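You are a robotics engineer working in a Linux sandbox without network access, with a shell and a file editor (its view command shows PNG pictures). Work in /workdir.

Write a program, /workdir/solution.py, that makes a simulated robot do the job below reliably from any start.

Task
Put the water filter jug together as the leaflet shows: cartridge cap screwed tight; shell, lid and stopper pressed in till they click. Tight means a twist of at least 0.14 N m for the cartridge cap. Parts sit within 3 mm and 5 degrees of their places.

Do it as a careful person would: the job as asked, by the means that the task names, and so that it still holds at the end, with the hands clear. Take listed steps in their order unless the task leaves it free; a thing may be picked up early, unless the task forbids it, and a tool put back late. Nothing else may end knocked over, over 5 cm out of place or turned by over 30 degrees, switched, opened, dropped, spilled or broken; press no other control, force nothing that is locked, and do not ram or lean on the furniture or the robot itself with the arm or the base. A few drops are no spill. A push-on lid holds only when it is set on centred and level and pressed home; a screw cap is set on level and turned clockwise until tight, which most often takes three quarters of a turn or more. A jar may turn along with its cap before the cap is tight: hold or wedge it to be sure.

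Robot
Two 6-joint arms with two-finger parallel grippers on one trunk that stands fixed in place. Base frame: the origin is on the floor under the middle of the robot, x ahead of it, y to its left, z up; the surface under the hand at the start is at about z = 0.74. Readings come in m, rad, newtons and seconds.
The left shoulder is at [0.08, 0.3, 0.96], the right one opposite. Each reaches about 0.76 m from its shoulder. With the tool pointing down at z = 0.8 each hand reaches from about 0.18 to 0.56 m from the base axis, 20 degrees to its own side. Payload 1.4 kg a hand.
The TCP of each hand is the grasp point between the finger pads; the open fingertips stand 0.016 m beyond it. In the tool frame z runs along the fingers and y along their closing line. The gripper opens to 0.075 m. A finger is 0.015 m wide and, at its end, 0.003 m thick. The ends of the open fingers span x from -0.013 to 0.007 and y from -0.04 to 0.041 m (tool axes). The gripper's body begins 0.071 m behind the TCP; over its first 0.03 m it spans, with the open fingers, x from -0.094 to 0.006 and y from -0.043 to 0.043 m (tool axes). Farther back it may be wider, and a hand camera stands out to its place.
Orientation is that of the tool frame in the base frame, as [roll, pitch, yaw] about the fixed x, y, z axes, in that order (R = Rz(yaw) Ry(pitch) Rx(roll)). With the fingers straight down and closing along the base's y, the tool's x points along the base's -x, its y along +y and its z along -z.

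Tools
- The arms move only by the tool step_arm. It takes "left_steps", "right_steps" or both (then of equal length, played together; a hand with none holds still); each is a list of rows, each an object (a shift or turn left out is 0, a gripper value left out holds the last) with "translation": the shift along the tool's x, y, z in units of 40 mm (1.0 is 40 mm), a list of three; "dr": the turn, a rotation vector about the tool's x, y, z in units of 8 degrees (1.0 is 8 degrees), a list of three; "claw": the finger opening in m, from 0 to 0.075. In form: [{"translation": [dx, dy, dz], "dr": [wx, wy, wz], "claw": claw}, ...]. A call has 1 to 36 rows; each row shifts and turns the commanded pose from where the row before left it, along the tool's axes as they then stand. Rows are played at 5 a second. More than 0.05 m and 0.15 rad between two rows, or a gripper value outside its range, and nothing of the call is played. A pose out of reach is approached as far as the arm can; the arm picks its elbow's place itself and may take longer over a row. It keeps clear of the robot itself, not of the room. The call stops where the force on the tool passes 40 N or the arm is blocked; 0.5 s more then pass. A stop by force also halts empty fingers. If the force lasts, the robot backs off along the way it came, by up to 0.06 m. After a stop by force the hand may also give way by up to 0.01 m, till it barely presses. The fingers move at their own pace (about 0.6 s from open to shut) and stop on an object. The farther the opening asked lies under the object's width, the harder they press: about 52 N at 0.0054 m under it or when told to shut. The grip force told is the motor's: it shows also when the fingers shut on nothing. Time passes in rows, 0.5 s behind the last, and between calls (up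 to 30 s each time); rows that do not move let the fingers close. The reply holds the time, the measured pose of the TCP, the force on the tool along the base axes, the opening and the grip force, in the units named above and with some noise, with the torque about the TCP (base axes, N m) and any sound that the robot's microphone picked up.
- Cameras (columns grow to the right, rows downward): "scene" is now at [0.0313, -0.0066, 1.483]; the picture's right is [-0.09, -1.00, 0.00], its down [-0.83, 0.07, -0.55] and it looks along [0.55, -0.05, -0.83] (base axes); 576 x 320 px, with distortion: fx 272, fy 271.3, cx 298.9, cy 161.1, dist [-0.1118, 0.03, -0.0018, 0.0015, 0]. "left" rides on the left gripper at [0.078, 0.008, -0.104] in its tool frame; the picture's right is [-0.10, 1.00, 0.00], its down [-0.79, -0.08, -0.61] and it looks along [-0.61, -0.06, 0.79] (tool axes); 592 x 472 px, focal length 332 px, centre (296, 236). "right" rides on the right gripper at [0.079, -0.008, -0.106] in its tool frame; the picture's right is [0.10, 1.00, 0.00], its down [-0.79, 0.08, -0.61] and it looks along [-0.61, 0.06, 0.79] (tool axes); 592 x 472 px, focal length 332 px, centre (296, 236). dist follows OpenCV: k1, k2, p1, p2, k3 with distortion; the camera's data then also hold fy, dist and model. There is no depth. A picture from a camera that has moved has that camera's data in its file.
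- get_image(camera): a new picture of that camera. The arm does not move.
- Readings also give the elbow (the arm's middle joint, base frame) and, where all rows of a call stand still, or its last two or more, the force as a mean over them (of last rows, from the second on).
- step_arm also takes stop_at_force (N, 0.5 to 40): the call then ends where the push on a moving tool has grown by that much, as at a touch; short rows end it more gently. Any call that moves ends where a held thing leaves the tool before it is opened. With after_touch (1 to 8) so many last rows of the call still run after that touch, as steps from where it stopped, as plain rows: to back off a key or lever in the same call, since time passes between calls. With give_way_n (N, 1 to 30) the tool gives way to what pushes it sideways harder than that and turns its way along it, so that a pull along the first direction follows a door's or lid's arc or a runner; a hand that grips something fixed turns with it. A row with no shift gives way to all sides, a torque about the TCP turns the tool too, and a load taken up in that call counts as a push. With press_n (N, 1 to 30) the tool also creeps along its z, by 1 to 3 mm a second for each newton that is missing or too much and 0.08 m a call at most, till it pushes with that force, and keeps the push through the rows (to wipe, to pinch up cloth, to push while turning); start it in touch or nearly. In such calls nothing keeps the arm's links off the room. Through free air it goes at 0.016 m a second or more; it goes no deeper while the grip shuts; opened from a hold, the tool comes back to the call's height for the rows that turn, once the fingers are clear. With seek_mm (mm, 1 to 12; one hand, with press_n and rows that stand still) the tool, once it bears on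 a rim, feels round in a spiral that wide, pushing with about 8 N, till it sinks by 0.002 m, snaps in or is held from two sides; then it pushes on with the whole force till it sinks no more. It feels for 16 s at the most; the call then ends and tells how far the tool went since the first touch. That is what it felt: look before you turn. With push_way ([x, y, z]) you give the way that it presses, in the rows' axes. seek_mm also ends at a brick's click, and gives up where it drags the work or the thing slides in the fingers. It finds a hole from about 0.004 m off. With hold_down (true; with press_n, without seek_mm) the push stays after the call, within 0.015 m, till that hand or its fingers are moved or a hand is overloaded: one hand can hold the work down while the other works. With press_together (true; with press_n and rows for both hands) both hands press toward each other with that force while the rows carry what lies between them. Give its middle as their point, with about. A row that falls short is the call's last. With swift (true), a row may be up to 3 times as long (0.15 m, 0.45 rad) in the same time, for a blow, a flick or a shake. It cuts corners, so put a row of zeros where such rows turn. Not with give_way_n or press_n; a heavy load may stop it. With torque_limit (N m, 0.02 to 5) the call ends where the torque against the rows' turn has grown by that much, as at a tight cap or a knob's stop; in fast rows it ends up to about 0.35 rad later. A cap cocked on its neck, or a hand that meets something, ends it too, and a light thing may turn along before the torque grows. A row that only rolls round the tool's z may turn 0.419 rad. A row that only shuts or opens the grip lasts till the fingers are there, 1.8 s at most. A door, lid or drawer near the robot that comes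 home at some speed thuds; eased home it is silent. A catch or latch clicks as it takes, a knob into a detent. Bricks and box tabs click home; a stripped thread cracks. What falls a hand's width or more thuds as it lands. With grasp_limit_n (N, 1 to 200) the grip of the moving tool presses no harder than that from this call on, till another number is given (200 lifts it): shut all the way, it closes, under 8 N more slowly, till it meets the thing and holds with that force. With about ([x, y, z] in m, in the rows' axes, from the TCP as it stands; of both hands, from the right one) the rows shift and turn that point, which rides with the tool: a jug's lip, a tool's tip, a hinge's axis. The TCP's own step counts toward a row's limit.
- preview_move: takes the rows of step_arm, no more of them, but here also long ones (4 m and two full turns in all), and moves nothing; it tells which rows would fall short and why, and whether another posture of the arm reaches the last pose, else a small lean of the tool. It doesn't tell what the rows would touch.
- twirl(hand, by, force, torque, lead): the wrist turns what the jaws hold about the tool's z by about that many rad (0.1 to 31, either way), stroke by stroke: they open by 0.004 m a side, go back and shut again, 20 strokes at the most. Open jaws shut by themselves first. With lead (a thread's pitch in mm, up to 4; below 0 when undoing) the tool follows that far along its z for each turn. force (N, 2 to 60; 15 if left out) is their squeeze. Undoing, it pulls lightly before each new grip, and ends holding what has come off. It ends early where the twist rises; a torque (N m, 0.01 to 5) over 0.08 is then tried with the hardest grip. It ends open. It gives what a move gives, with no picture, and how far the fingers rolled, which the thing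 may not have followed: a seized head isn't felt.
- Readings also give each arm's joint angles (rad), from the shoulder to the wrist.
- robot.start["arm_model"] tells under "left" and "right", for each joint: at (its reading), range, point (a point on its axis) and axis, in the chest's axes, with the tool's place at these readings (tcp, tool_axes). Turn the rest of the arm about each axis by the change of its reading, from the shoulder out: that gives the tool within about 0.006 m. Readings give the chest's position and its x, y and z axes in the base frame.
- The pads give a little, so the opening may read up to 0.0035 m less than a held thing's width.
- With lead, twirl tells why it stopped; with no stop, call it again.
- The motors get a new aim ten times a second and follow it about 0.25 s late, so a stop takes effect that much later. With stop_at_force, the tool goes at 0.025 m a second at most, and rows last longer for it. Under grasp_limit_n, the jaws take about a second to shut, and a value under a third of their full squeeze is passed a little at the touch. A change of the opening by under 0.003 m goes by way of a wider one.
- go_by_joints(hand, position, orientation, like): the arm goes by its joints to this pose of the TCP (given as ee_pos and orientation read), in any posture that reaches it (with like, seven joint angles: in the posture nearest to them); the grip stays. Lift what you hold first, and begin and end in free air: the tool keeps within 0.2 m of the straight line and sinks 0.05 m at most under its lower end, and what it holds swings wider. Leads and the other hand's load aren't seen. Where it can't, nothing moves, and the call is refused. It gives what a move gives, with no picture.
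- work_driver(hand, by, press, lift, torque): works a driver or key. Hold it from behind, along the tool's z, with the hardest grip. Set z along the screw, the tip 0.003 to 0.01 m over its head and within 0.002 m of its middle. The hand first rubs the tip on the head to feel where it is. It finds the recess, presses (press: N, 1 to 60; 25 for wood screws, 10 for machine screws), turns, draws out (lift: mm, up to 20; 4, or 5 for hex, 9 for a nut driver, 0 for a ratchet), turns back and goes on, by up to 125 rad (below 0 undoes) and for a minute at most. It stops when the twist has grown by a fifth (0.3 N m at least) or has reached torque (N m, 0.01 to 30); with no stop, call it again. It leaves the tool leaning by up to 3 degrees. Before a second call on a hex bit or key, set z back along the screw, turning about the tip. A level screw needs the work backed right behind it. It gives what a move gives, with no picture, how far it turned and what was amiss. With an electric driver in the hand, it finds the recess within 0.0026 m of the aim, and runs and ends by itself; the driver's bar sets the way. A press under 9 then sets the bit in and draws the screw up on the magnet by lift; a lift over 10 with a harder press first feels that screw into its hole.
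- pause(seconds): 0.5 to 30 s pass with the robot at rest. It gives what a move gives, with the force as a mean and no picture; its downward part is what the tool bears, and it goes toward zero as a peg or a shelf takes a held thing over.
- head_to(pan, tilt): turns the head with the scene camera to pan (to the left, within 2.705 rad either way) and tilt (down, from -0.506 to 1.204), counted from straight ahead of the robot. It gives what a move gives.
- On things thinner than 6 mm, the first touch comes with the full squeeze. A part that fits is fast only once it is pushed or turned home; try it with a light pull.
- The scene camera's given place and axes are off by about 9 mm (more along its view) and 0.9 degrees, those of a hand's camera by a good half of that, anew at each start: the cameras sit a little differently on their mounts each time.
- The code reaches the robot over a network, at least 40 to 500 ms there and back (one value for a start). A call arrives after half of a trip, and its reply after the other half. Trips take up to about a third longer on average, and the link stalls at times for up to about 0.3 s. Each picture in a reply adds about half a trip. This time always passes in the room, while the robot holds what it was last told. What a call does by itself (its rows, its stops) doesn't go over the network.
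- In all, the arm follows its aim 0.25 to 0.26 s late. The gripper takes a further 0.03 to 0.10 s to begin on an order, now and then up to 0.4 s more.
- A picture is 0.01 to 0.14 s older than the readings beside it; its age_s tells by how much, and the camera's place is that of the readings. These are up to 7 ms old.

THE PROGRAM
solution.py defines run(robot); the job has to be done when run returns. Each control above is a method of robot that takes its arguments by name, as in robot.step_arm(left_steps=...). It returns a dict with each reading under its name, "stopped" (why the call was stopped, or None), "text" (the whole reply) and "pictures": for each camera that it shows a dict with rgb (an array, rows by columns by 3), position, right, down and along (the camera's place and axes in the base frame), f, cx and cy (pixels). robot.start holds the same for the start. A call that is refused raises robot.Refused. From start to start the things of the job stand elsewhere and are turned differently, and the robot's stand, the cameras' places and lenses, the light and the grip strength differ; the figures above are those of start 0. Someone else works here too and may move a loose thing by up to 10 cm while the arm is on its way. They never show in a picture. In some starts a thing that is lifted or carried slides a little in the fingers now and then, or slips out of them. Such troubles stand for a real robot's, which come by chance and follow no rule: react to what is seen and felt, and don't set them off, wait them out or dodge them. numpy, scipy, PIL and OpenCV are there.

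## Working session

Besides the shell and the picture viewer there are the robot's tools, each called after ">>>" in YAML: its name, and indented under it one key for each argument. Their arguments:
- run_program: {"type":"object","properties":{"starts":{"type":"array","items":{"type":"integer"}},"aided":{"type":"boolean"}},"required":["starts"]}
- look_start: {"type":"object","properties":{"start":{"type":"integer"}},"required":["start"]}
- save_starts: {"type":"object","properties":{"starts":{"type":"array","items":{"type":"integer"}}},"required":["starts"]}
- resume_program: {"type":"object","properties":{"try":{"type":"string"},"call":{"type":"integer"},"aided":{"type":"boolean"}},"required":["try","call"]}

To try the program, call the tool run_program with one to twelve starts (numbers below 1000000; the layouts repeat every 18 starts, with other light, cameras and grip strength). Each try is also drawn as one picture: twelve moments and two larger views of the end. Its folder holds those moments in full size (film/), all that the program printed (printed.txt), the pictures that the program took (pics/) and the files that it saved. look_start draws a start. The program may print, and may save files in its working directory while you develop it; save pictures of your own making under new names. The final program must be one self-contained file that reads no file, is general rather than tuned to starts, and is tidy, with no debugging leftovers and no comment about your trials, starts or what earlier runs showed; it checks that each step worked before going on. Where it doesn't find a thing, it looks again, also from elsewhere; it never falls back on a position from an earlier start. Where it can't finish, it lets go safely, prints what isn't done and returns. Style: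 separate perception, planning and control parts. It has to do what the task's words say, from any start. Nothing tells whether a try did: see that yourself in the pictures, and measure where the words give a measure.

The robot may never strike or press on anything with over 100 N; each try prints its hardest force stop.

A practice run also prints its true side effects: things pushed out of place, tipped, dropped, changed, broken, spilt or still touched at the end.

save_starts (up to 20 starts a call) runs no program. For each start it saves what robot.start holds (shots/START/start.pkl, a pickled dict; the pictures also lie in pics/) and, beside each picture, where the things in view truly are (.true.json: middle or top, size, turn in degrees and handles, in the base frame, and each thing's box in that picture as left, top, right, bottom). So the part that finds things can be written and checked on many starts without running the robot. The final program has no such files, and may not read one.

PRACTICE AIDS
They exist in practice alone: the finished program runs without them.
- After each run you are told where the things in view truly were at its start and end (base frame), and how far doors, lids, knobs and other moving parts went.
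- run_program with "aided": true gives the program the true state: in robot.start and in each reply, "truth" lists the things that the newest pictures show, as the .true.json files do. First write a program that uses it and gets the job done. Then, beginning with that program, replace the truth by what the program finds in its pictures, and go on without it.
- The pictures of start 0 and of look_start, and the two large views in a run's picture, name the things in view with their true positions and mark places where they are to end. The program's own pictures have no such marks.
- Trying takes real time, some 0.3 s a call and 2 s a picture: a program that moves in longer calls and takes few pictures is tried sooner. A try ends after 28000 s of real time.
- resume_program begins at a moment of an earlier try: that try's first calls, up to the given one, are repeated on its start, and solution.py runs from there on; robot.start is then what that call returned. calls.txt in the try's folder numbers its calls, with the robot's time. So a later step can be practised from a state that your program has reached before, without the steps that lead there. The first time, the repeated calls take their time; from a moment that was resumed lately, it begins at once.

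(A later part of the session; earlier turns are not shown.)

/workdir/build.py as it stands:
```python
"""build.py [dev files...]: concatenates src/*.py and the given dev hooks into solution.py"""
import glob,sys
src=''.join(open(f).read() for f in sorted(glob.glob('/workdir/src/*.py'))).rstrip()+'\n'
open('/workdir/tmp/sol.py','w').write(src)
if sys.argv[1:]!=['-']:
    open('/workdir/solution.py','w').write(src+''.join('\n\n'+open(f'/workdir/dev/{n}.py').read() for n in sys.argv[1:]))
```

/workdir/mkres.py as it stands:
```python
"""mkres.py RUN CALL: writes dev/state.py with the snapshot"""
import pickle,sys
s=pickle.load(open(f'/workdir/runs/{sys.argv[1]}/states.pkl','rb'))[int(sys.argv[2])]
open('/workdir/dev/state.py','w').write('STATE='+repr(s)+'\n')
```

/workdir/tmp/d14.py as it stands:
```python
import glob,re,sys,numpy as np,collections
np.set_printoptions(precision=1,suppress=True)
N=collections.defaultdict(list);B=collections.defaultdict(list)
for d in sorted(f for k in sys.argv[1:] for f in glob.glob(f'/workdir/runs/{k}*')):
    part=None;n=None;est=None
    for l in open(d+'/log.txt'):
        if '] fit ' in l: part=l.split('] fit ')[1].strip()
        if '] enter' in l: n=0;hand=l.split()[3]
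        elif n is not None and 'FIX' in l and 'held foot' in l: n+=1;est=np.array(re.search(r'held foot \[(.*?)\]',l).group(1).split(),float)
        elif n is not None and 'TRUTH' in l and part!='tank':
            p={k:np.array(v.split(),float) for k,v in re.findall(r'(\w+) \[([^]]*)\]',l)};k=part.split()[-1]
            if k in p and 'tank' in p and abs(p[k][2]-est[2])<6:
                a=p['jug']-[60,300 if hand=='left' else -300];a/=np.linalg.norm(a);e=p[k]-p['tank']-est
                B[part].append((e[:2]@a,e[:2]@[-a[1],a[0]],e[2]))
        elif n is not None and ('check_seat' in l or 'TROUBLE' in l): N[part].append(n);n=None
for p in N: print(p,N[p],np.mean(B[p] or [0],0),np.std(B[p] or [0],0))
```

>>> resume_program:
  try: "022_start121"
  call: 34
  aided: true

```text
start 121: the program ran to its end; ended at 137 s after 67 calls; force stops 0; side effects: none; picture: runs/027_start121/film.png
truly, at the start (base frame, m): filter tank middle [0.547, 0.182, 0.785], turned 180.0 degrees; carbon block middle [0.558, -0.184, 0.771], turned -50.0 degrees; filter screen middle [0.253, -0.326, 0.75], turned 86.0 degrees; cartridge shell middle [0.295, -0.421, 0.777], turned 127.0 degrees; cartridge cap middle [0.478, -0.33, 0.769], turned 73.0 degrees; tank lid middle [0.277, 0.262, 0.764], turned 92.0 degrees; filler stopper middle [0.256, 0.053, 0.754], turned -134.0 degrees; filter jug middle [0.392, -0.085, 0.841], turned -90.0 degrees; filter board middle [0.392, -0.06, 0.748], turned -90.0 degrees; red napkin middle [0.653, 0.412, 0.775], its own corners [[0.611, 0.401, 0.753], [0.702, 0.347, 0.746], [0.78, 0.413, 0.763], [0.607, 0.518, 0.745]], 40% lying open; blue tea towel middle [0.707, 0.444, 0.759], its own corners [[0.594, 0.491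, 0.747], [0.7, 0.448, 0.745], [0.86, 0.379, 0.746], [0.702, 0.324, 0.745]], 23% lying open; linen basket middle [0.727, 0.423, 0.772], turned 0.0 degrees; green dish cloth middle [0.789, 0.427, 0.772], its own corners [[0.716, 0.341, 0.755], [0.86, 0.352, 0.745], [0.81, 0.42, 0.803], [0.697, 0.492, 0.805]], 32% lying open; filter leaflet middle [0.751, 0.038, 0.873], turned -93.0 degrees
truly, at the end (base frame, m): filter tank middle [0.393, -0.059, 0.912], turned 152.0 degrees; carbon block middle [0.558, -0.184, 0.771], turned -50.0 degrees; filter screen middle [0.253, -0.326, 0.75], turned 86.0 degrees; cartridge shell middle [0.295, -0.421, 0.777], turned 127.0 degrees; cartridge cap middle [0.478, -0.33, 0.769], turned 73.0 degrees; tank lid middle [0.277, 0.262, 0.763], turned 92.0 degrees; filler stopper middle [0.256, 0.053, 0.754], turned -134.0 degrees; filter jug middle [0.392, -0.084, 0.841], turned -91.0 degrees; filter board middle [0.392, -0.06, 0.748], turned -90.0 degrees; filter leaflet middle [0.751, 0.038, 0.873], turned -93.0 degrees
calls 101 sim 137 wall 113 cpu 7
```

```bash
cd /workdir; ./lg 027_start121 40 110 'ONRIM|lower|FIX|TRUTH|JUG'; python mkres.py 022_start118 35; python build.py truthscene log state exp1
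```

```text
[40 t76] FIX [388.7 -71.7 876.5] [-3.9 2.7] held foot [-113.3 -34.7 63.2] tilt 1.8 | in hand [33 -53.8 74.2] lean 30.3 side -1.8
[40 t76] TRUTH jug [392 -60.5] -90.0 | 
[45 t84] FIX [388.7 -71.7 876.5] [-3.9 2.7] held foot [-2 2.8 53.8] tilt 3.2 | in hand [37 -51.7 76.3] lean 32.8 side -3.4
[45 t84] TRUTH jug [392 -60.5] -90.0 | tank [3 -5.5 48 ] y151 t2
[55 t94] lower True miss [-0.3 -0.5 -4 ] -> [-0.4 0.9 -0.5]
[64 t102] lower False miss [-0.2 0.1 -8.2] -> [-0.6 1.2 -6 ]
[66 t103] JUG 0.47 [389.5 -66.8] -91
[66 t103] ONRIM 0.47 [4.3 -10.8 0 ]
[66 t103] TRUTH jug [392.4 -59.5] -91.0 | tank [3.6 -8.5 47 ] y152 t5
[70 t108] FIX [386.8 -63.7 883.3] [-3.9 2.7] held foot [-1.4 0.5 59.6] tilt 0.3 | in hand [36.7 -51.9 76.5] lean 32.5 side -3.3
[70 t108] TRUTH jug [392.4 -59.5] -91.0 | tank [0.6 0.5 61 ] y152 t1
[76 t114] lower True miss [-0.4 0.4 -5.7] -> [-0.4 -0.3 0.6]
[85 t122] lower True miss [0.8 -0.6 -6.5] -> [0.3 -0.7 2.4]
[97 t132] lower False miss [0.3 -0.7 -43.6] -> [-2.3 1.9 -3.4]
[101 t137] FIX [384.9 -65 883.6] [-2.4 1.9] 
[101 t137] TRUTH jug [392.4 -59.5] -91.0 | tank [0.6 0.5 0 ] y152 t0
```

>>> resume_program:
  try: "022_start118"
  call: 35
  aided: true

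```text
start 118: the program ran to its end; ended at 127 s after 57 calls; force stops 0; side effects: none; picture: runs/028_start118/film.png
truly, at the start (base frame, m): filter tank middle [0.548, 0.097, 0.785], turned 95.0 degrees; carbon block middle [0.448, -0.199, 0.787], turned 93.0 degrees; filter screen middle [0.525, -0.066, 0.75], turned -131.0 degrees; cartridge shell middle [0.318, -0.161, 0.793], turned -166.0 degrees; cartridge cap middle [0.534, -0.264, 0.753], turned 134.0 degrees; tank lid middle [0.316, 0.35, 0.768], turned 87.0 degrees; filler stopper middle [0.441, 0.409, 0.754], turned 62.0 degrees; filter jug middle [0.392, 0.015, 0.841], turned -90.0 degrees; filter board middle [0.392, 0.04, 0.748], turned -90.0 degrees; red napkin middle [0.653, 0.512, 0.775], its own corners [[0.611, 0.501, 0.753], [0.702, 0.447, 0.746], [0.78, 0.513, 0.763], [0.607, 0.618, 0.745]], 40% lying open; linen basket middle [0.727, 0.523, 0.772], turned 0.0 degrees; filter leaflet middle [0.761, 0.072, 0.873], turned -81.0 degrees
truly, at the end (base frame, m): filter tank middle [0.393, 0.039, 0.912], turned 75.0 degrees; carbon block middle [0.448, -0.199, 0.787], turned 93.0 degrees; filter screen middle [0.525, -0.066, 0.75], turned -131.0 degrees; cartridge shell middle [0.318, -0.161, 0.793], turned -166.0 degrees; cartridge cap middle [0.534, -0.264, 0.753], turned 134.0 degrees; tank lid middle [0.316, 0.35, 0.768], turned 87.0 degrees; filler stopper middle [0.441, 0.409, 0.754], turned 62.0 degrees; filter jug middle [0.393, 0.015, 0.841], turned -91.0 degrees; filter board middle [0.392, 0.04, 0.748], turned -90.0 degrees; filter leaflet middle [0.761, 0.072, 0.873], turned -81.0 degrees
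calls 92 sim 127 wall 114 cpu 7
```

```bash
cd /workdir; ./lg 028_start118 40 110 'ONRIM|lower|FIX|TRUTH|JUG'
```

```text
[41 t75] FIX [396 32.7 878.6] [1.6 3.3] held foot [-93.7 -36.5 71.3] tilt 1.5 | in hand [41.6 -51.2 65.1] lean 35.5 side -3.8
[41 t75] TRUTH jug [392 39.5] -90.0 | 
[47 t84] FIX [396 32.7 878.6] [1.6 3.3] held foot [-0.6 0.9 57.3] tilt 0.6 | in hand [41.6 -51.1 65.2] lean 35.5 side -3.9
[47 t84] TRUTH jug [392 39.5] -90.0 | tank [4 -4.5 55 ] y75 t1
[55 t92] lower True miss [-0.5 0.4 -5.8] -> [-0.1 -0.2 0.1]
[61 t97] lower True miss [-0.1 -0.2 -7.9] -> [-1.3 2.7 -0.6]
[63 t99] lower False miss [-1.3 2.7 -46.6] -> [-3.8 4.5 -43.7]
[65 t100] JUG 0.44 [394.3 27 ] -89
[65 t100] ONRIM 0.44 [6.2 -11.5 0 ]
[65 t100] TRUTH jug [394 36.5] -90.0 | tank [5 -6.5 42 ] y74 t5
[68 t104] FIX [394.8 35.9 876.4] [1.6 3.3] held foot [-2.5 1.1 58.2] tilt 0.7 | in hand [41.3 -51.4 65.1] lean 35.4 side -3.6
[68 t104] TRUTH jug [393.4 39.5] -91.0 | tank [-1.4 -1.5 54 ] y75 t1
[76 t112] lower True miss [-0.8 -0.5 -5.5] -> [-0.1 0.4 -0.6]
[79 t115] lower True miss [-0.1 0.4 -8.6] -> [-0.1 -0.6 -0.7]
[88 t122] lower False miss [-0.1 -0.6 -46.7] -> [-5 2.6 -6.9]
[92 t127] FIX [392 36.4 881.8] [2.4 2 ] 
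[92 t127] TRUTH jug [393.4 39.5] -91.0 | tank [-0.4 -0.5 0 ] y75 t0
```

```bash
cd /workdir; cat rep.py; cat dev/truthscene.py; ls runs/022_start112 runs/022_start112/film; ls runs/022_start112/pics | head -8; head -c 1500 runs/022_start112/calls.txt; df -h . | tail -1; du -sh runs
```

```text
"""rep.py RUN: one report per start from the dev log"""
import sys,re,glob
for d in sorted(glob.glob(f'/workdir/runs/{sys.argv[1]}*')):
    ev=[];first=last=None;d0=d1=None;j0=None;tank=[]
    for l in open(d+'/log.txt'):
        n=l[1:].split()[0] if l[0]=='[' else ''
        if 'TROUBLE' in l: ev.append(f"{n}:{l.split('TROUBLE in ')[1].strip()[:70]}")
        elif 'TEXT' in l: ev.append(l.split('TEXT ')[1].replace('heard: ','').strip()[:30])
        elif 'Error' in l: ev.append(l.strip()[:100])
        elif '] clasp' in l and ' lid ' in l: ev.append(f'centre{tank}')
        elif 'TRUTH' in l:
            j=re.search(r'jug \[(.*?)\] (\S+)',l);j=[float(x) for x in j.group(1).split()+[j.group(2)]];j0=j0 or j
            y={k:int(v) for k,v in re.findall(r'(\w+) \[[^]]*\] y(-?\d+)',l)};p={k:[float(x) for x in v.split()] for k,v in re.findall(r'(\w+) \[([^]]*)\] y',l)}
            if 'tank' in p: tank=p['tank'][:2]
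            if 'cap' in y and 'shell' in y and p['cap'][2]<38:
                d1=(y['cap']-y['shell'])%360;d0=d1 if d0 is None else d0
    print(d.split('start')[1],'jug',[round(a-b) for a,b in zip(j,j0)] if j0 else '','tank',tank,'cap',None if d0 is None else (d0-d1)%360+360,'|','; '.join(ev))
NAMES={TANK:'filter tank',SHELL:'cartridge shell',BLOCK:'carbon block',SCREEN:'filter screen',CAP:'cartridge cap',LID:'tank lid',STOPPER:'filler stopper',JUG:'filter jug'}
def truth_body(scene,part,t):
    c=np.array(t['centre']);tilt=t['tilt']*DEG
    if tilt>60*DEG: d=heading(t['yaw']*DEG+np.pi/2)
    else: d=unit([scene.beside_board(c+e)-scene.beside_board(c-e) for e in 1e-4*np.eye(3)])
    ax=np.sin(tilt)*d+np.cos(tilt)*UP
    return Body(part,c-ax*part.height/2,ax)
def truth_scene(T):
    j=T['filter jug']['centre']
    scene=Scene(Pose(p=(j[0],j[1]+.025,BOARD_Z)),np.array([.03,0,1.48]))
    for part in PARTS: scene.loose[part]=truth_body(scene,part,T[NAMES[part]])
    return scene
runs/022_start112:
calls.txt
film
film.png
fits.pkl
fits0.jpg
fits1.jpg
fits2.jpg
fits3.jpg
log.txt
moves.txt
pics
printed.txt
solution.py
states.pkl

runs/022_start112/film:
00_0s.png
01_46s.png
02_82s.png
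03_130s.png
04_195s.png
05_293s.png
06_389s.png
07_514s.png
08_634s.png
09_784s.png
10_905s.png
11_1036s.png
000_left.json
000_left.png
000_right.json
000_right.png
000_scene.json
000_scene.png
002_left.json
002_left.png
1 1.3 s step_arm
2 1.6 s get_image
3 3.2 s step_arm
4 3.5 s get_image
5 7.8 s step_arm
6 9.4 s step_arm
7 9.8 s get_image
8 11.3 s step_arm
9 11.7 s get_image
10 16.0 s step_arm
11 17.5 s head_to
12 17.8 s get_image
13 19.4 s head_to
14 19.7 s get_image
15 25.2 s step_arm
16 25.6 s get_image
17 32.2 s step_arm
18 37.7 s step_arm
19 38.0 s get_image
20 45.8 s step_arm
21 47.1 s head_to
22 47.5 s get_image
23 52.4 s step_arm
24 52.7 s get_image
25 56.7 s step_arm
26 57.0 s get_image
27 59.1 s step_arm
28 59.4 s get_image
29 61.4 s step_arm
30 62.6 s step_arm
31 64.1 s step_arm
32 65.3 s step_arm
33 67.4 s step_arm
34 67.7 s get_image
35 73.8 s step_arm
36 74.1 s get_image
37 77.4 s step_arm
38 77.7 s get_image
39 81.6 s step_arm
40 81.9 s get_image
41 86.3 s step_arm
42 88.0 s step_arm
43 89.2 s step_arm
44 90.4 s step_arm
45 90.8 s get_image
46 93.6 s step_arm
47 94.9 s step_arm
48 96.0 s step_arm
49 97.0 s step_arm
50 98.1 s step_arm
51 99.1 s step_arm
52 100.2 s step_arm
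53 101.2 s step_arm
54 102.3 s step_arm
55 103.3 s step_arm
56 104.4 s step_arm
57 105.4 s step_arm
58 106.5 s step_arm
59 107.5 s step_arm
60 108.6 s step_arm
61 109.6 s step_arm
62 110.6 s step_arm
63 111.7 s step_arm
64 112.7 s step_arm
65 113.7 s step_arm
66 114.8 s step_arm
67 115.8 s step_arm
68 116.8 s step_arm
69 117.9 s step_arm
70 119.0 s step_arm
71 120.4 s step_arm
72 123.1 s step_arm
73 123.4 s get_image
74 128.2 s step_arm
75 129.5 s head_to
76 129.9 s get_image
77 136.8 s step_arm
78 137.1 s g/dev/vda        252G  5.4G   76G   7% /
3.9G	runs
```

```bash
cd /workdir; python build.py truthscene log; cd tmp; OMP_NUM_THREADS=1 timeout 550 python mock.py 3 13 2>&1 | tail -5
```

```text
3: calls 526 sim 808 wall 6 cpu 6
13: calls 530 sim 835 wall 6 cpu 6
```

>>> run_program:
  starts: [124,125,126,127,128,129,130,131,132,133,134,135]
  aided: true

```text
start 124: the program ran to its end; ended at 817 s after 583 calls; force stops 0; side effects: none; picture: runs/029_start124/film.png
truly, at the start (base frame, m): filter tank middle [0.472, 0.295, 0.792], turned -90.0 degrees; carbon block middle [0.362, -0.056, 0.787], turned -40.0 degrees; filter screen middle [0.395, -0.221, 0.75], turned -168.0 degrees; cartridge shell middle [0.599, 0.19, 0.777], turned 125.0 degrees; cartridge cap middle [0.552, -0.2, 0.762], turned 110.0 degrees; tank lid middle [0.406, 0.453, 0.77], turned -107.0 degrees; filler stopper middle [0.577, 0.422, 0.754], turned 148.0 degrees; filter jug middle [0.442, 0.115, 0.841], turned -90.0 degrees; red napkin middle [0.703, 0.612, 0.775], its own corners [[0.661, 0.601, 0.753], [0.752, 0.547, 0.746], [0.83, 0.613, 0.763], [0.657, 0.718, 0.745]], 40% lying open
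truly, at the end (base frame, m): filter tank middle [0.449, 0.138, 0.912], turned -111.0 degrees; cartridge shell middle [0.449, 0.138, 0.88], turned 129.0 degrees; tank lid middle [0.449, 0.138, 0.954], turned -157.0 degrees; filler stopper middle [0.449, 0.138, 0.973], turned 119.0 degrees
calls 583 sim 817 wall 1217 cpu 74

start 125: the program ran to its end; ended at 1005 s after 625 calls; force stops 0; side effects: none; picture: runs/029_start125/film.png
truly, at the start (base frame, m): filter tank middle [0.472, 0.195, 0.792], turned -90.0 degrees; carbon block middle [0.619, -0.163, 0.761], turned 93.0 degrees; filter screen middle [0.311, -0.067, 0.75], turned -59.0 degrees; cartridge shell middle [0.34, -0.212, 0.793], turned -4.0 degrees; cartridge cap middle [0.492, -0.262, 0.769], turned 36.0 degrees; tank lid middle [0.46, 0.399, 0.764], turned 27.0 degrees; filler stopper middle [0.581, 0.35, 0.754], turned 3.0 degrees; filter jug middle [0.442, 0.015, 0.841], turned -90.0 degrees; filter board middle [0.442, 0.04, 0.748], turned -90.0 degrees; pitted date middle [0.589, 0.822, 0.759], turned -3.0 degrees; red napkin middle [0.703, 0.512, 0.775], its own corners [[0.661, 0.501, 0.753], [0.752, 0.447, 0.746], [0.83, 0.513, 0.763], [0.657, 0.618, 0.745]], 40% lying open
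truly, at the end (base frame, m): filter tank middle [0.44, 0.042, 0.912], turned -94.0 degrees; tank lid middle [0.44, 0.042, 0.954], turned -41.0 degrees; filler stopper middle [0.44, 0.042, 0.973], turned -27.0 degrees
calls 625 sim 1004 wall 1467 cpu 78

start 126: the program ran to its end; ended at 758 s after 541 calls; force stops 0; side effects: none; picture: runs/029_start126/film.png
truly, at the start (base frame, m): filter tank middle [0.462, 0.239, 0.792], turned 175.0 degrees; carbon block middle [0.373, -0.276, 0.771], turned 171.0 degrees; filter screen middle [0.58, -0.069, 0.75], turned 124.0 degrees; cartridge shell middle [0.598, 0.028, 0.777], turned 41.0 degrees; cartridge cap middle [0.363, -0.081, 0.769], turned 75.0 degrees; tank lid middle [0.499, 0.416, 0.77], turned -107.0 degrees; filler stopper middle [0.297, 0.349, 0.754], turned -112.0 degrees; filter jug middle [0.442, 0.065, 0.841], turned -90.0 degrees; filter board middle [0.442, 0.09, 0.748], turned -90.0 degrees; red napkin middle [0.703, 0.562, 0.775], its own corners [[0.661, 0.551, 0.753], [0.752, 0.497, 0.746], [0.83, 0.563, 0.763], [0.657, 0.668, 0.745]], 40% lying open
truly, at the end (base frame, m): filter tank middle [0.445, 0.087, 0.912], turned 165.0 degrees; cartridge shell middle [0.445, 0.087, 0.88], turned 123.0 degrees; tank lid middle [0.445, 0.087, 0.954], turned -146.0 degrees; filler stopper middle [0.445, 0.087, 0.973], turned -81.0 degrees
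calls 541 sim 758 wall 1164 cpu 67

start 127: the program ran to its end; ended at 1153 s after 614 calls; force stops 0; side effects: none; picture: runs/029_start127/film.png
truly, at the start (base frame, m): filter tank middle [0.422, 0.295, 0.792], turned -90.0 degrees; carbon block middle [0.283, 0.127, 0.787], turned -161.0 degrees; filter screen middle [0.511, 0.039, 0.761], turned 57.0 degrees; cartridge shell middle [0.301, -0.102, 0.793], turned 171.0 degrees; cartridge cap middle [0.562, -0.043, 0.753], turned 13.0 degrees; tank lid middle [0.348, 0.402, 0.77], turned -90.0 degrees; filler stopper middle [0.553, 0.314, 0.754], turned -38.0 degrees; filter jug middle [0.392, 0.115, 0.841], turned -90.0 degrees; filter board middle [0.392, 0.14, 0.748], turned -90.0 degrees; filter leaflet middle [0.753, 0.147, 0.873], turned -91.0 degrees; red napkin middle [0.653, 0.612, 0.775], its own corners [[0.611, 0.601, 0.753], [0.702, 0.547, 0.746], [0.78, 0.613, 0.763], [0.607, 0.718, 0.745]], 40% lying open
truly, at the end (base frame, m): filter tank middle [0.393, 0.143, 0.912], turned -111.0 degrees; cartridge shell middle [0.393, 0.143, 0.88], turned -155.0 degrees; tank lid middle [0.393, 0.143, 0.954], turned -170.0 degrees; filler stopper middle [0.393, 0.143, 0.973], turned -62.0 degrees
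calls 614 sim 1152 wall 1583 cpu 105

start 128: the program ran to its end; ended at 1015 s after 716 calls; force stops 0; side effects: none; picture: runs/029_start128/film.png
truly, at the start (base frame, m): filter tank middle [0.472, 0.295, 0.792], turned -90.0 degrees; carbon block middle [0.301, 0.077, 0.771], turned -87.0 degrees; filter screen middle [0.536, -0.062, 0.766], turned 33.0 degrees; cartridge shell middle [0.382, -0.253, 0.77], turned 11.0 degrees; cartridge cap middle [0.572, 0.113, 0.762], turned 47.0 degrees; tank lid middle [0.397, 0.476, 0.769], turned 69.0 degrees; filler stopper middle [0.537, 0.498, 0.754], turned 131.0 degrees; filter jug middle [0.442, 0.115, 0.841], turned -90.0 degrees; filter board middle [0.442, 0.14, 0.748], turned -90.0 degrees; filter leaflet middle [0.816, 0.155, 0.873], turned -93.0 degrees
truly, at the end (base frame, m): filter tank middle [0.443, 0.138, 0.912], turned -109.0 degrees; cartridge shell middle [0.443, 0.138, 0.88], turned -72.0 degrees; tank lid middle [0.443, 0.138, 0.954], turned -2.0 degrees; filler stopper middle [0.443, 0.138, 0.973], turned 72.0 degrees
calls 716 sim 1015 wall 1471 cpu 80

start 129: the program ran to its end; ended at 922 s after 556 calls; force stops 0; side effects: none; picture: runs/029_start129/film.png
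truly, at the start (base frame, m): filter tank middle [0.422, 0.145, 0.792], turned -90.0 degrees; carbon block middle [0.401, -0.169, 0.787], turned 15.0 degrees; filter screen middle [0.378, -0.362, 0.757], turned -70.0 degrees; cartridge shell middle [0.542, -0.237, 0.777], turned 36.0 degrees; cartridge cap middle [0.525, -0.15, 0.762], turned 92.0 degrees; tank lid middle [0.32, 0.324, 0.766], turned -58.0 degrees; filler stopper middle [0.464, 0.337, 0.761], turned 121.0 degrees; filter jug middle [0.392, -0.035, 0.841], turned -90.0 degrees; red napkin middle [0.653, 0.462, 0.775], its own corners [[0.611, 0.451, 0.753], [0.702, 0.397, 0.746], [0.78, 0.463, 0.763], [0.607, 0.568, 0.745]], 40% lying open; filter board middle [0.392, -0.01, 0.748], turned -90.0 degrees; blue tea towel middle [0.707, 0.494, 0.759], its own corners [[0.594, 0.541, 0.747], [0.7, 0.498, 0.745], [0.86, 0.429, 0.746], [0.702, 0.374, 0.745]], 23% lying open; linen basket middle [0.727, 0.473, 0.772], turned 0.0 degrees; green dish cloth middle [0.789, 0.477, 0.772], its own corners [[0.716, 0.391, 0.755], [0.86, 0.402, 0.745], [0.81, 0.47, 0.803], [0.697, 0.542, 0.805]], 32% lying open; filter leaflet middle [0.749, 0.024, 0.873], turned -89.0 degrees
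truly, at the end (base frame, m): filter tank middle [0.395, -0.01, 0.912], turned -82.0 degrees; cartridge shell middle [0.395, -0.01, 0.88], turned 55.0 degrees; tank lid middle [0.395, -0.01, 0.954], turned 171.0 degrees; filler stopper middle [0.395, -0.01, 0.973], turned -3.0 degrees
calls 556 sim 922 wall 1358 cpu 67

start 130: the program ran to its end; ended at 1053 s after 623 calls; force stops 0; side effects: none; picture: runs/029_start130/film.png
truly, at the start (base frame, m): filter tank middle [0.498, 0.259, 0.792], turned 81.0 degrees; carbon block middle [0.57, -0.167, 0.761], turned 90.0 degrees; filter screen middle [0.266, 0.011, 0.758], turned -142.0 degrees; cartridge shell middle [0.532, 0.012, 0.777], turned 125.0 degrees; cartridge cap middle [0.348, -0.084, 0.769], turned 8.0 degrees; tank lid middle [0.297, 0.364, 0.77], turned 58.0 degrees; filler stopper middle [0.442, 0.461, 0.754], turned 135.0 degrees; filter jug middle [0.392, 0.065, 0.841], turned -90.0 degrees; filter board middle [0.392, 0.09, 0.748], turned -90.0 degrees; red napkin middle [0.653, 0.562, 0.775], its own corners [[0.611, 0.551, 0.753], [0.702, 0.497, 0.746], [0.78, 0.563, 0.763], [0.607, 0.668, 0.745]], 40% lying open; filter leaflet middle [0.773, 0.149, 0.873], turned -107.0 degrees; blue tea towel middle [0.707, 0.594, 0.759], its own corners [[0.594, 0.641, 0.747], [0.7, 0.598, 0.745], [0.86, 0.529, 0.746], [0.702, 0.474, 0.745]], 23% lying open; linen basket middle [0.727, 0.573, 0.772], turned 0.0 degrees
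truly, at the end (base frame, m): filter tank middle [0.392, 0.09, 0.912], turned 52.0 degrees; cartridge shell middle [0.392, 0.09, 0.88], turned 157.0 degrees; tank lid middle [0.392, 0.09, 0.954], turned -62.0 degrees; filler stopper middle [0.392, 0.09, 0.973], turned 85.0 degrees
calls 623 sim 1053 wall 1489 cpu 90

start 131: the program ran to its end; ended at 995 s after 583 calls; force stops 0; side effects: none; picture: runs/029_start131/film.png
truly, at the start (base frame, m): filter tank middle [0.448, 0.192, 0.792], turned -84.0 degrees; carbon block middle [0.559, 0.057, 0.771], turned -125.0 degrees; filter screen middle [0.524, -0.087, 0.757], turned -176.0 degrees; cartridge shell middle [0.479, -0.373, 0.77], turned -173.0 degrees; cartridge cap middle [0.375, -0.27, 0.769], turned 6.0 degrees; tank lid middle [0.43, 0.365, 0.77], turned 64.0 degrees; filler stopper middle [0.254, 0.098, 0.754], turned 124.0 degrees; filter jug middle [0.392, 0.015, 0.841], turned -90.0 degrees; filter board middle [0.392, 0.04, 0.748], turned -90.0 degrees; red napkin middle [0.653, 0.512, 0.775], its own corners [[0.611, 0.501, 0.753], [0.702, 0.447, 0.746], [0.78, 0.513, 0.763], [0.607, 0.618, 0.745]], 40% lying open; filter leaflet middle [0.723, 0.042, 0.873], turned -96.0 degrees; linen basket middle [0.727, 0.523, 0.772], turned 0.0 degrees
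truly, at the end (base frame, m): filter tank middle [0.395, 0.039, 0.912], turned -95.0 degrees; cartridge shell middle [0.395, 0.039, 0.88], turned -79.0 degrees; tank lid middle [0.395, 0.039, 0.954], turned 15.0 degrees; filler stopper middle [0.395, 0.039, 0.973], turned 74.0 degrees
calls 583 sim 995 wall 1422 cpu 73

start 132: the program ran to its end; ended at 1259 s after 706 calls; force stops 0; side effects: none; picture: runs/029_start132/film.png
truly, at the start (base frame, m): filter tank middle [0.522, 0.295, 0.792], turned -90.0 degrees; carbon block middle [0.639, 0.052, 0.771], turned -80.0 degrees; filter screen middle [0.397, -0.129, 0.766], turned 145.0 degrees; cartridge shell middle [0.644, -0.156, 0.777], turned -159.0 degrees; cartridge cap middle [0.537, -0.212, 0.762], turned -169.0 degrees; tank lid middle [0.442, 0.474, 0.769], turned 53.0 degrees; filler stopper middle [0.598, 0.461, 0.77], turned 77.0 degrees; filter jug middle [0.492, 0.115, 0.841], turned -90.0 degrees
truly, at the end (base frame, m): filter tank middle [0.492, 0.138, 0.912], turned -89.0 degrees; cartridge shell middle [0.492, 0.138, 0.88], turned -61.0 degrees; tank lid middle [0.492, 0.138, 0.954], turned -19.0 degrees; filler stopper middle [0.492, 0.138, 0.973], turned 37.0 degrees
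calls 706 sim 1259 wall 1702 cpu 107

start 133: the program ran to its end; ended at 1570 s after 864 calls; force stops 0; side effects: none; picture: runs/029_start133/film.png
truly, at the start (base frame, m): filter tank middle [0.564, 0.258, 0.792], turned -104.0 degrees; carbon block middle [0.422, -0.07, 0.787], turned -116.0 degrees; filter screen middle [0.611, -0.22, 0.762], turned -106.0 degrees; cartridge shell middle [0.678, -0.105, 0.77], turned 85.0 degrees; cartridge cap middle [0.507, -0.269, 0.761], turned 10.0 degrees; tank lid middle [0.458, 0.443, 0.765], turned -172.0 degrees; filler stopper middle [0.432, 0.297, 0.77], turned -128.0 degrees; filter jug middle [0.492, 0.065, 0.841], turned -90.0 degrees; filter board middle [0.492, 0.09, 0.748], turned -90.0 degrees; filter leaflet middle [0.821, 0.143, 0.873], turned -103.0 degrees
truly, at the end (base frame, m): filter tank middle [0.495, 0.092, 0.912], turned -114.0 degrees; cartridge shell middle [0.495, 0.092, 0.88], turned 143.0 degrees; tank lid middle [0.495, 0.092, 0.954], turned 117.0 degrees; filler stopper middle [0.495, 0.092, 0.973], turned -159.0 degrees
calls 864 sim 1570 wall 2149 cpu 134

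start 134: the program ran to its end; ended at 993 s after 661 calls; force stops 0; side effects: none; picture: runs/029_start134/film.png
truly, at the start (base frame, m): filter tank middle [0.642, 0.142, 0.785], turned -3.0 degrees; carbon block middle [0.33, 0.087, 0.761], turned -91.0 degrees; filter screen middle [0.354, -0.195, 0.75], turned 138.0 degrees; cartridge shell middle [0.35, -0.039, 0.777], turned -169.0 degrees; cartridge cap middle [0.578, -0.317, 0.769], turned 78.0 degrees; tank lid middle [0.424, 0.212, 0.77], turned 176.0 degrees; filler stopper middle [0.508, 0.347, 0.754], turned 50.0 degrees; filter jug middle [0.492, -0.035, 0.841], turned -90.0 degrees; filter board middle [0.492, -0.01, 0.748], turned -90.0 degrees; red napkin middle [0.753, 0.462, 0.775], its own corners [[0.711, 0.451, 0.753], [0.802, 0.397, 0.746], [0.88, 0.463, 0.763], [0.707, 0.568, 0.745]], 40% lying open
truly, at the end (base frame, m): filter tank middle [0.499, -0.009, 0.912], turned -25.0 degrees; cartridge shell middle [0.499, -0.009, 0.88], turned 168.0 degrees; tank lid middle [0.499, -0.009, 0.954], turned 146.0 degrees; filler stopper middle [0.499, -0.009, 0.973], turned 70.0 degrees
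calls 661 sim 993 wall 1518 cpu 102

start 135: the program ran to its end; ended at 943 s after 661 calls; force stops 0; side effects: none; picture: runs/029_start135/film.png
truly, at the start (base frame, m): filter tank middle [0.472, 0.245, 0.792], turned -90.0 degrees; carbon block middle [0.285, -0.006, 0.761], turned 88.0 degrees; filter screen middle [0.461, -0.276, 0.75], turned -151.0 degrees; cartridge shell middle [0.594, -0.125, 0.777], turned -166.0 degrees; cartridge cap middle [0.35, -0.171, 0.769], turned -7.0 degrees; tank lid middle [0.388, 0.43, 0.768], turned -92.0 degrees; filler stopper middle [0.303, 0.141, 0.754], turned -178.0 degrees; filter jug middle [0.442, 0.065, 0.841], turned -90.0 degrees; filter board middle [0.442, 0.09, 0.748], turned -90.0 degrees; filter leaflet middle [0.786, 0.2, 0.873], turned -70.0 degrees; red napkin middle [0.703, 0.562, 0.775], its own corners [[0.661, 0.551, 0.753], [0.752, 0.497, 0.746], [0.83, 0.563, 0.763], [0.657, 0.668, 0.745]], 40% lying open
truly, at the end (base frame, m): filter tank middle [0.44, 0.091, 0.912], turned -101.0 degrees; cartridge shell middle [0.44, 0.091, 0.88], turned -56.0 degrees; tank lid middle [0.44, 0.091, 0.954], turned -174.0 degrees; filler stopper middle [0.44, 0.091, 0.973], turned -148.0 degrees
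calls 661 sim 943 wall 1434 cpu 110
```

```bash
cd /workdir; python rep.py 029; cd tmp; python d14.py 029
```

```text
124 jug [5, -1, -1] tank [1.6, -0.5] cap 540 | snap; snap; centre[-0.4, 1.5]; snap
125 jug [-1, 2, -11] tank [-0.7, -0.0] cap 540 | snap; snap; centre[-1.7, -0.0]; centre[-0.7, -1.0]; snap
126 jug [3, -3, 0] tank [0.0, 0.5] cap 540 | snap; snap; snap
127 jug [0, 4, -1] tank [0.6, -0.5] cap 540 | snap; 300:take : the cartridge cap is not where it was; snap; centre[3.6, -0.5]; snap
128 jug [0, -1, 0] tank [1.0, -0.5] cap 540 | snap; snap; centre[-2.0, 0.5]; snap
129 jug [3, 1, -3] tank [-0.3, -0.5] cap 542 | snap; snap; centre[1.1, -1.5]; centre[1.1, -1.5]; snap
130 jug [1, 1, -1] tank [-1.4, -0.5] cap 539 | snap; 250:take : the screen is not where it was; snap; centre[2.6, -2.5]; snap
131 jug [3, -1, 0] tank [0.0, 0.5] cap 539 | snap; snap; centre[3.0, 1.5]; snap
132 jug [0, 0, 0] tank [0.0, -1.5] cap 541 | 26:take : the tank is not where it was; snap; snap; centre[-3.0, 0.5]; snap
133 jug [3, 3, -2] tank [0.1, -0.5] cap 540 | snap; 488:enter : the cartridge cap does not go in; 722:take : the arm was stopped (stopped in row 6 (left hand): the held thi; snap; centre[-1.9, 0.5]; snap
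134 jug [6, 3, -3] tank [0.7, -1.5] cap 540 | snap; 284:take : the cartridge cap is not where it was; snap; centre[-0.3, -3.5]; snap
135 jug [-2, 2, -3] tank [-0.3, -0.5] cap 540 | snap; pop; snap; snap; centre[1.7, -2.5]; snap
tank [1, 2, 1, 1, 1, 1, 1, 1, 1, 1, 1, 1] 0.0 0.0
cartridge shell [1, 1, 1, 1, 1, 1, 1, 1, 1, 1, 1, 1] [-0.5 -0.   0.7] [0.7 0.5 1. ]
carbon block [1, 1, 1, 2, 1, 1, 1, 1, 1, 1, 1, 1] [ 0.3 -0.2 -0.5] [1.8 0.5 1.2]
screen [1, 1, 1, 1, 1, 1, 1, 1, 1, 1, 1, 1] [-0.1  0.1 -0.3] [0.6 0.5 0.5]
cartridge cap [1, 1, 1, 1, 8, 1, 1, 1, 1, 10, 1, 2, 1] [-0.7  0.1 -0.5] [0.8 0.4 0.4]
lid [1, 1, 1, 1, 1, 1, 1, 1, 1, 1, 1, 1] [-0.5  0.   1. ] [0.6 0.4 0.4]
stopper [1, 1, 1, 1, 1, 1, 1, 1, 1, 1, 1, 1] [ 0.   0.1 -1.6] [0.5 0.6 0.5]
```

```bash
cd /workdir; ./lg 029_start133 370 500 'insert|lower|FIX|TRUTH|TROUBLE' | sed -e 's/| cartridge shell[^|]*| carbon block[^|]*| screen[^|]*//' | cut -c1-190 | head -70
```

```text
[373 t721] lower False miss [0 -0.2 -8.2] -> [-1.2 0.7 -5.7]
[375 t723] FIX [489 87.2 881 ] [-0.4 2.1] held foot [1.8 0.9 48.5] tilt 0.2 | in hand [8.7 0.1 27 ] lean 25.6 side -0.2
[375 t723] TRUTH jug [491.6 91.5] -89.0 | tank [-2.6 0.5 0 ] y-114 t0 | cap [-1.6 1.5 47.7] y83 t0
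[379 t729] lower True miss [-1.1 -0.8 -4.6] -> [0.5 -0.2 0.1]
[387 t738] lower False miss [0.2 0.1 -7.4] -> [-1.4 0.4 -6.3]
[389 t740] FIX [489.5 88.4 881 ] [-0.4 2.1] held foot [0.8 0.2 48.5] tilt 0.1 | in hand [8.8 0.1 26.9] lean 25.6 side -0.2
[389 t740] TRUTH jug [491.6 91.5] -89.0 | tank [-2.6 0.5 0 ] y-114 t0 | cap [-1.6 0.5 47.7] y83 t0
[392 t745] lower True miss [-0.4 -0.2 -4.6] -> [1.2 -0.1 0.7]
[400 t754] lower False miss [-0.6 -0 -7.5] -> [-1.1 0 -6.4]
[403 t758] FIX [488.8 86.7 881 ] [-0.4 2.1] held foot [1.3 0.9 48.9] tilt 0.1 | in hand [8.8 0.1 27 ] lean 25.6 side -0.2
[403 t758] TRUTH jug [491.6 91.5] -89.0 | tank [-2.6 0.5 0 ] y-114 t0 | cap [-1.6 1.5 47.7] y83 t0
[407 t764] lower True miss [-0.2 -0.6 -4.4] -> [0.6 0.3 0.3]
[413 t771] lower False miss [0.2 0.1 -7.1] -> [-0.9 0.4 -5.9]
[415 t773] FIX [489.4 88.4 881.4] [-0.4 2.1] held foot [0.7 -2.1 47.9] tilt 0.2 | in hand [8.7 0 27.1] lean 25.6 side -0.2
[415 t773] TRUTH jug [491.6 91.5] -89.0 | tank [-2.6 0.5 0 ] y-114 t0 | cap [-2.6 -1.5 47.7] y83 t0
[420 t780] lower True miss [-0.1 -0.2 -4.2] -> [-0 0.1 0.6]
[424 t785] lower False miss [-0 0.1 -7.4] -> [-1.2 0.4 -5.8]
[426 t787] FIX [489.5 88.4 881.2] [-0.4 2 ] held foot [-0.7 0.5 49.1] tilt 0.2 | in hand [8.7 0 27.1] lean 25.7 side -0.1
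[426 t787] TRUTH jug [491.6 91.5] -89.0 | tank [-2.6 0.5 0 ] y-114 t0 | cap [-3.6 1.5 47.7] y83 t0
[429 t792] lower True miss [-0.2 -0 -4.4] -> [0.9 -0.7 0.4]
[438 t803] lower False miss [-0.5 0.6 -7.4] -> [-1.1 0.9 -5.2]
[440 t805] FIX [489.5 88.4 881.2] [-0.4 2.1] held foot [2.2 -0.5 48.4] tilt 0.2 | in hand [8.8 0 27 ] lean 25.7 side -0.1
[440 t805] TRUTH jug [491.6 91.5] -89.0 | tank [-2.6 0.5 0 ] y-114 t0 | cap [-0.6 0.5 47.7] y83 t0
[443 t809] lower True miss [0.1 -0.9 -4.5] -> [-0.1 0.5 -0.4]
[448 t815] lower False miss [-0.3 -0.2 -8.7] -> [0.3 -0.2 -5.2]
[451 t819] FIX [489.5 88.3 881.1] [-0.4 2.1] held foot [1.8 -0.5 50.5] tilt 0.1 | in hand [8.8 0 27 ] lean 25.7 side -0.1
[451 t819] TRUTH jug [491.6 91.5] -89.0 | tank [-2.6 0.5 0 ] y-114 t0 | cap [-1.6 0.5 49.6] y83 t0
[454 t824] lower True miss [-0.4 0 -4.4] -> [1.1 -0 -0.6]
[462 t833] lower False miss [-0.1 -0.1 -8.2] -> [-1.8 -0.1 -6.1]
[466 t838] FIX [490 88.4 881.4] [-0.4 2.1] held foot [-2.6 1.7 49.2] tilt 0.4 | in hand [8.7 0 27.1] lean 25.7 side -0.1
[466 t838] TRUTH jug [491.6 91.5] -89.0 | tank [-2.6 0.5 0 ] y-114 t0 | cap [-4.6 2.5 48.6] y83 t1
[469 t842] lower True miss [-0.1 -0.3 -5.1] -> [0.5 -0.8 -0.2]
[479 t854] lower False miss [-0.9 0.8 -8.4] -> [-1.4 1.1 -4.9]
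[481 t856] FIX [489.7 88.3 881.2] [-0.4 2 ] held foot [4 -0.9 48.6] tilt 0.3 | in hand [8.7 0 27.1] lean 25.6 side -0.0
[481 t856] TRUTH jug [491.6 91.5] -89.0 | tank [-2.6 0.5 0 ] y-114 t0 | cap [1.4 0.5 48.6] y83 t0
[484 t861] lower True miss [-0.5 -1 -4.9] -> [0.1 -0.4 -0.7]
[488 t866] lower False miss [0.1 -0.4 -8.7] -> [0.2 0.2 -5.1]
[488 t866] TROUBLE in enter : the cap does not go in
```

```bash
cd /workdir; ./mv_ 029_start133 389 439 | cut -c1-170
```

```text
390 t742.5 l 1 p [487.8 91.2 957.7] lag [-0.3 -0.1 0.1] [-0.2 0.2 -0 ] F [-0.6 -0.6 0.8] T [-1 4 2] w57.8 dq [1 0 -1 2 -4 1]
391 t743.7 l 1 p [487.6 91.5 955.8] lag [-0.3 -0.5 -0.5] [-0.3 -0 -0 ] F [3.7 -2.4 2.6] T [5 4 4] w57.8 dq [0 -3 8 -7 -4 1]
392 t744.9 l 1 p [486.4 91 952.4] lag [0.8 -0.4 0.4] [-0.3 -0.1 0.1] F [0.4 -0.6 0.9] T [0 6 -2] w57.8 dq [2 -1 1 -5 -4 2]
393 t746.1 l 1 p [486.6 91.8 952 ] lag [1.4 -1.2 0.8] [-0.4 -0.2 0 ] F [-1 -0.2 0 ] T [1 3 1] w57.8 dq [1 1 -3 -5 -4 2]
394 t747.3 l 1 p [487.9 90.8 952.3] lag [0.9 -0.8 0.5] [-0.3 -0 0.1] F [-3.4 1.3 -1.9] T [1 0 5] w57.8 dq [1 2 -4 -1 -3 3]
395 t748.4 l 1 p [488 90.9 952.5] lag [0.5 -0.8 0.3] [-0.3 -0 0.1] F [-2 0.1 -0.3] T [0 2 -1] w57.8 dq [0 1 -1 -2 -3 3]
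396 t749.6 l 1 p [488 90.8 952.5] lag [0.2 -0.7 0.3] [-0.3 -0 0.1] F [-1 0.3 -0.9] T [5 -2 -2] w57.8 dq [0 -1 1 -3 -3 3]
397 t750.8 l 1 p [488.1 91 952.6] lag [-0.3 -0.8 0.2] [-0.3 -0 -0 ] F [-0.8 -0.4 0.1] T [1 2 3] w57.8 dq [0 -3 4 -4 -4 2]
398 t752.0 l 1 p [488.5 90.4 952.2] lag [-1 -0.2 -1.9] [-0.2 0.1 0.1] F [0.4 -0.3 0.1] T [1 3 1] w57.8 dq [0 -4 15 -11 -3 3]
399 t753.1 l 1 p [488.6 91.1 951.2] lag [-1.7 -0.5 -3.4] [0 0.3 0.1] F [2.3 -1.6 3.7] T [4 10 1] w57.8 dq [-2 -1 15 -9 0 4]
400 t754.4 l 1 p [488.3 91.2 951.4] lag [-2.2 -0.6 -6.1] [0.3 0.6 0 ] F [5.7 -2.3 4.8] T [11 16 -3] w57.8 dq [-4 4 14 -8 2 4]
401 t756.2 l 4 p [487.1 90.1 957.3] lag [-0.9 -1.2 1.8] [-0 0 0.1] F [-1.9 0.6 -0.9] T [-1 -7 -2] w57.8 dq [-3 -1 -5 6 2 5]
402 t757.5 l 2 p [486.8 89.5 958 ] lag [-1.2 -1.4 2.3] [-0 0 0.1] F [-2 1.2 -0.2] T [-4 -2 -4] w57.8 dq [-4 -2 -6 8 2 5]
404 t760.0 l 1 p [486.7 89.1 958.1] lag [-1.3 -1.8 0.2] [0 0.1 0.1] F [0.4 0.1 1 ] T [2 1 -4] w57.8 dq [-5 0 -1 3 3 7]
405 t761.5 l 2 p [485.6 87.9 957.5] lag [-1.2 -1.9 0.1] [-0 -0 0.1] F [0.9 0.5 -0.1] T [1 1 -1] w57.8 dq [-5 -1 1 -1 3 6]
406 t762.7 l 1 p [484.3 87 955.1] lag [0 -1.4 0 ] [-0.1 -0.2 0.1] F [0.8 0 0 ] T [3 2 -1] w57.8 dq [-3 -2 4 -6 2 4]
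407 t763.9 l 1 p [484.8 87 952.8] lag [0.2 -1.3 0.4] [-0 -0.1 0.2] F [2.4 -0.4 0.4] T [4 5 -3] w57.8 dq [-3 2 -4 1 3 5]
408 t765.0 l 1 p [484.8 87 952.7] lag [0.7 -1.1 0.5] [-0.1 -0.2 0.2] F [-0.3 0.7 -0.6] T [-4 -2 -2] w57.8 dq [-2 1 -3 -2 2 4]
409 t766.2 l 1 p [485.3 87.1 952.3] lag [0.7 -1 0.9] [-0.1 -0.2 0.2] F [-1.9 1.3 -0.4] T [-1 -2 3] w57.8 dq [-2 1 -4 0 2 4]
410 t767.4 l 1 p [486.5 86.9 952.3] lag [-0.4 -0.7 -1.6] [0.1 0.1 0.1] F [-1.3 0.6 0.7] T [4 2 1] w57.8 dq [-2 2 4 -3 2 3]
411 t768.7 l 1 p [486 86.6 950.9] lag [-0.6 -0.2 -2.7] [0.1 0.1 0.2] F [0.6 -0.6 3 ] T [9 8 1] w57.8 dq [-2 0 11 -9 3 4]
412 t769.8 l 1 p [486 86.9 950.9] lag [-1 -0.1 -5.2] [0.3 0.4 0.2] F [1.4 -1.1 4.2] T [10 16 1] w57.8 dq [-2 6 10 -7 3 4]
413 t771.0 l 1 p [486 87.1 951 ] lag [-1.5 0 -7.8] [0.4 0.7 0.1] F [1 0.1 4 ] T [9 13 0] w57.8 dq [-2 9 13 -9 3 3]
414 t773.0 l 5 p [486.7 88.4 957.4] lag [0.3 -0.6 1.7] [0.2 0.1 -0 ] F [-6.3 3.3 -2.5] T [1 -7 1] w57.8 dq [-2 5 -16 13 3 1]
416 t775.5 l 1 p [486.8 88.2 957.6] lag [0.7 1.3 0.8] [0.1 0.1 0.1] F [-1.5 0.6 -0.8] T [2 -5 0] w57.8 dq [3 3 -8 8 1 -2]
417 t776.8 l 2 p [487.5 89.8 957.7] lag [0.4 0.7 0.6] [0.1 0.1 0 ] F [-0.9 0.3 -1.2] T [-1 -1 4] w57.8 dq [2 2 -6 6 0 -1]
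418 t778.0 l 1 p [487.7 90.1 957.3] lag [0.2 0.3 -1.5] [0.1 0.1 0 ] F [0.4 0.4 0.5] T [5 -1 0] w57.8 dq [0 2 3 -3 1 0]
419 t779.3 l 1 p [487.9 89.9 955.3] lag [-0.2 0.1 -2 ] [0 0 0.] F [0 0.5 0 ] T [3 4 -1] w57.8 dq [0 0 8 -7 1 0]
420 t780.5 l 1 p [487.5 89.4 952.9] lag [-0.1 0.4 -1.3] [0 0 0.] F [-0.4 -0.5 1.5] T [-1 2 -1] w57.8 dq [1 0 5 -5 0 0]
421 t781.7 l 1 p [488.3 89.7 951.5] lag [-0.9 0.2 -2.4] [0 0.1 0 ] F [0.1 -0.4 0.8] T [4 2 4] w57.8 dq [0 -2 12 -8 0 1]
422 t782.8 l 1 p [488.6 89.5 951.2] lag [-1.7 0.3 -4.6] [0.2 0.3 0 ] F [1.4 -0.7 2.1] T [1 13 2] w57.8 dq [-1 -1 18 -12 2 1]
423 t784.0 l 1 p [488.5 89.6 951 ] lag [-2.4 0.3 -6.9] [0.3 0.5 0 ] F [2.2 -0.6 6.3] T [5 16 -1] w57.8 dq [-2 2 21 -13 1 2]
424 t785.2 l 1 p [488.2 89.3 951.2] lag [-2.8 0.6 -9.6] [0.4 0.9 -0 ] F [1.3 -0.5 4.8] T [7 9 2] w57.8 dq [-2 7 22 -12 0 1]
425 t787.2 l 5 p [485.4 90.9 958.4] lag [-0.4 0 1.1] [0.1 0.2 0 ] F [0.7 -0.8 -0.3] T [-1 -4 1] w57.8 dq [-1 2 -9 10 1 1]
427 t789.6 l 1 p [485.3 91 957.7] lag [-0.1 -0.1 0.2] [0.1 0.1 0 ] F [3.7 -2.3 0.6] T [1 -3 4] w57.8 dq [-1 1 -3 3 1 1]
428 t790.8 l 1 p [485 90.8 956.1] lag [0.1 0.1 -0.7] [0 0 0.] F [-0.1 -0.5 1.2] T [2 -1 1] w57.8 dq [0 1 2 -2 1 0]
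429 t792.0 l 1 p [484.4 91.6 952.9] lag [0.8 -0.6 -0 ] [-0.1 -0.2 -0 ] F [0.2 -0.6 0.3] T [3 3 0] w57.8 dq [-1 1 0 -4 0 0]
430 t793.2 l 1 p [484.6 91.9 952.6] lag [1.2 -1.4 0.3] [-0.1 -0.2 -0 ] F [-0.4 -0.4 -0.4] T [3 5 0] w57.8 dq [-2 4 -6 -1 1 1]
431 t794.4 l 1 p [484.4 91.5 952.1] lag [1.8 -1.7 0.8] [-0.2 -0.3 0 ] F [-2.2 1.2 -0.5] T [0 2 -1] w57.8 dq [-1 5 -9 -1 0 2]
432 t795.5 l 1 p [486 91 952.5] lag [0.9 -1.7 0.4] [-0 -0.1 0 ] F [-1.4 1.4 -1 ] T [1 -2 1] w57.8 dq [-3 5 -9 2 2 3]
433 t796.8 l 1 p [486.1 91.3 952.9] lag [0.2 -2 -0 ] [-0 -0.1 0 ] F [3.4 -2 1.3] T [4 3 3] w57.8 dq [-4 3 -4 -1 3 4]
434 t798.0 l 1 p [485.7 90.3 952.7] lag [-0 -1.3 0.2] [-0 -0.1 0.1] F [1.8 -0.4 0.7] T [2 5 -1] w57.8 dq [-3 1 -2 -1 2 4]
435 t799.1 l 1 p [485.9 90.7 951.2] lag [-0.5 -1.3 -0.8] [-0 -0.1 0 ] F [0.9 -0.6 2.4] T [3 6 4] w57.8 dq [-3 -1 5 -6 2 3]
436 t800.4 l 1 p [486.4 91 950.8] lag [-1.4 -1.5 -2.9] [-0 -0.1 0 ] F [-2.4 0.8 2.5] T [-3 -2 0] w57.8 dq [-5 -4 18 -16 3 4]
437 t801.5 l 1 p [485.9 90.1 950.7] lag [-1.6 -0.6 -5.3] [0.2 0.3 0.1] F [1.7 -0.8 5.5] T [0 5 -1] w57.8 dq [-3 2 16 -12 3 4]
438 t802.7 l 1 p [486 90.2 950.5] lag [-2.3 -0.2 -7.6] [0.4 0.7 0.1] F [1.2 -0.1 4.3] T [0 0 0] w57.8 dq [-3 6 17 -10 4 4]
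439 t804.7 l 5 p [488.4 89.9 957.7] lag [0.2 -0.9 1.6] [0.1 0.2 0 ] F [-1.8 0.1 -1.6] T [0 -1 2] w57.8 dq [-2 6 -17 14 2 2]
```

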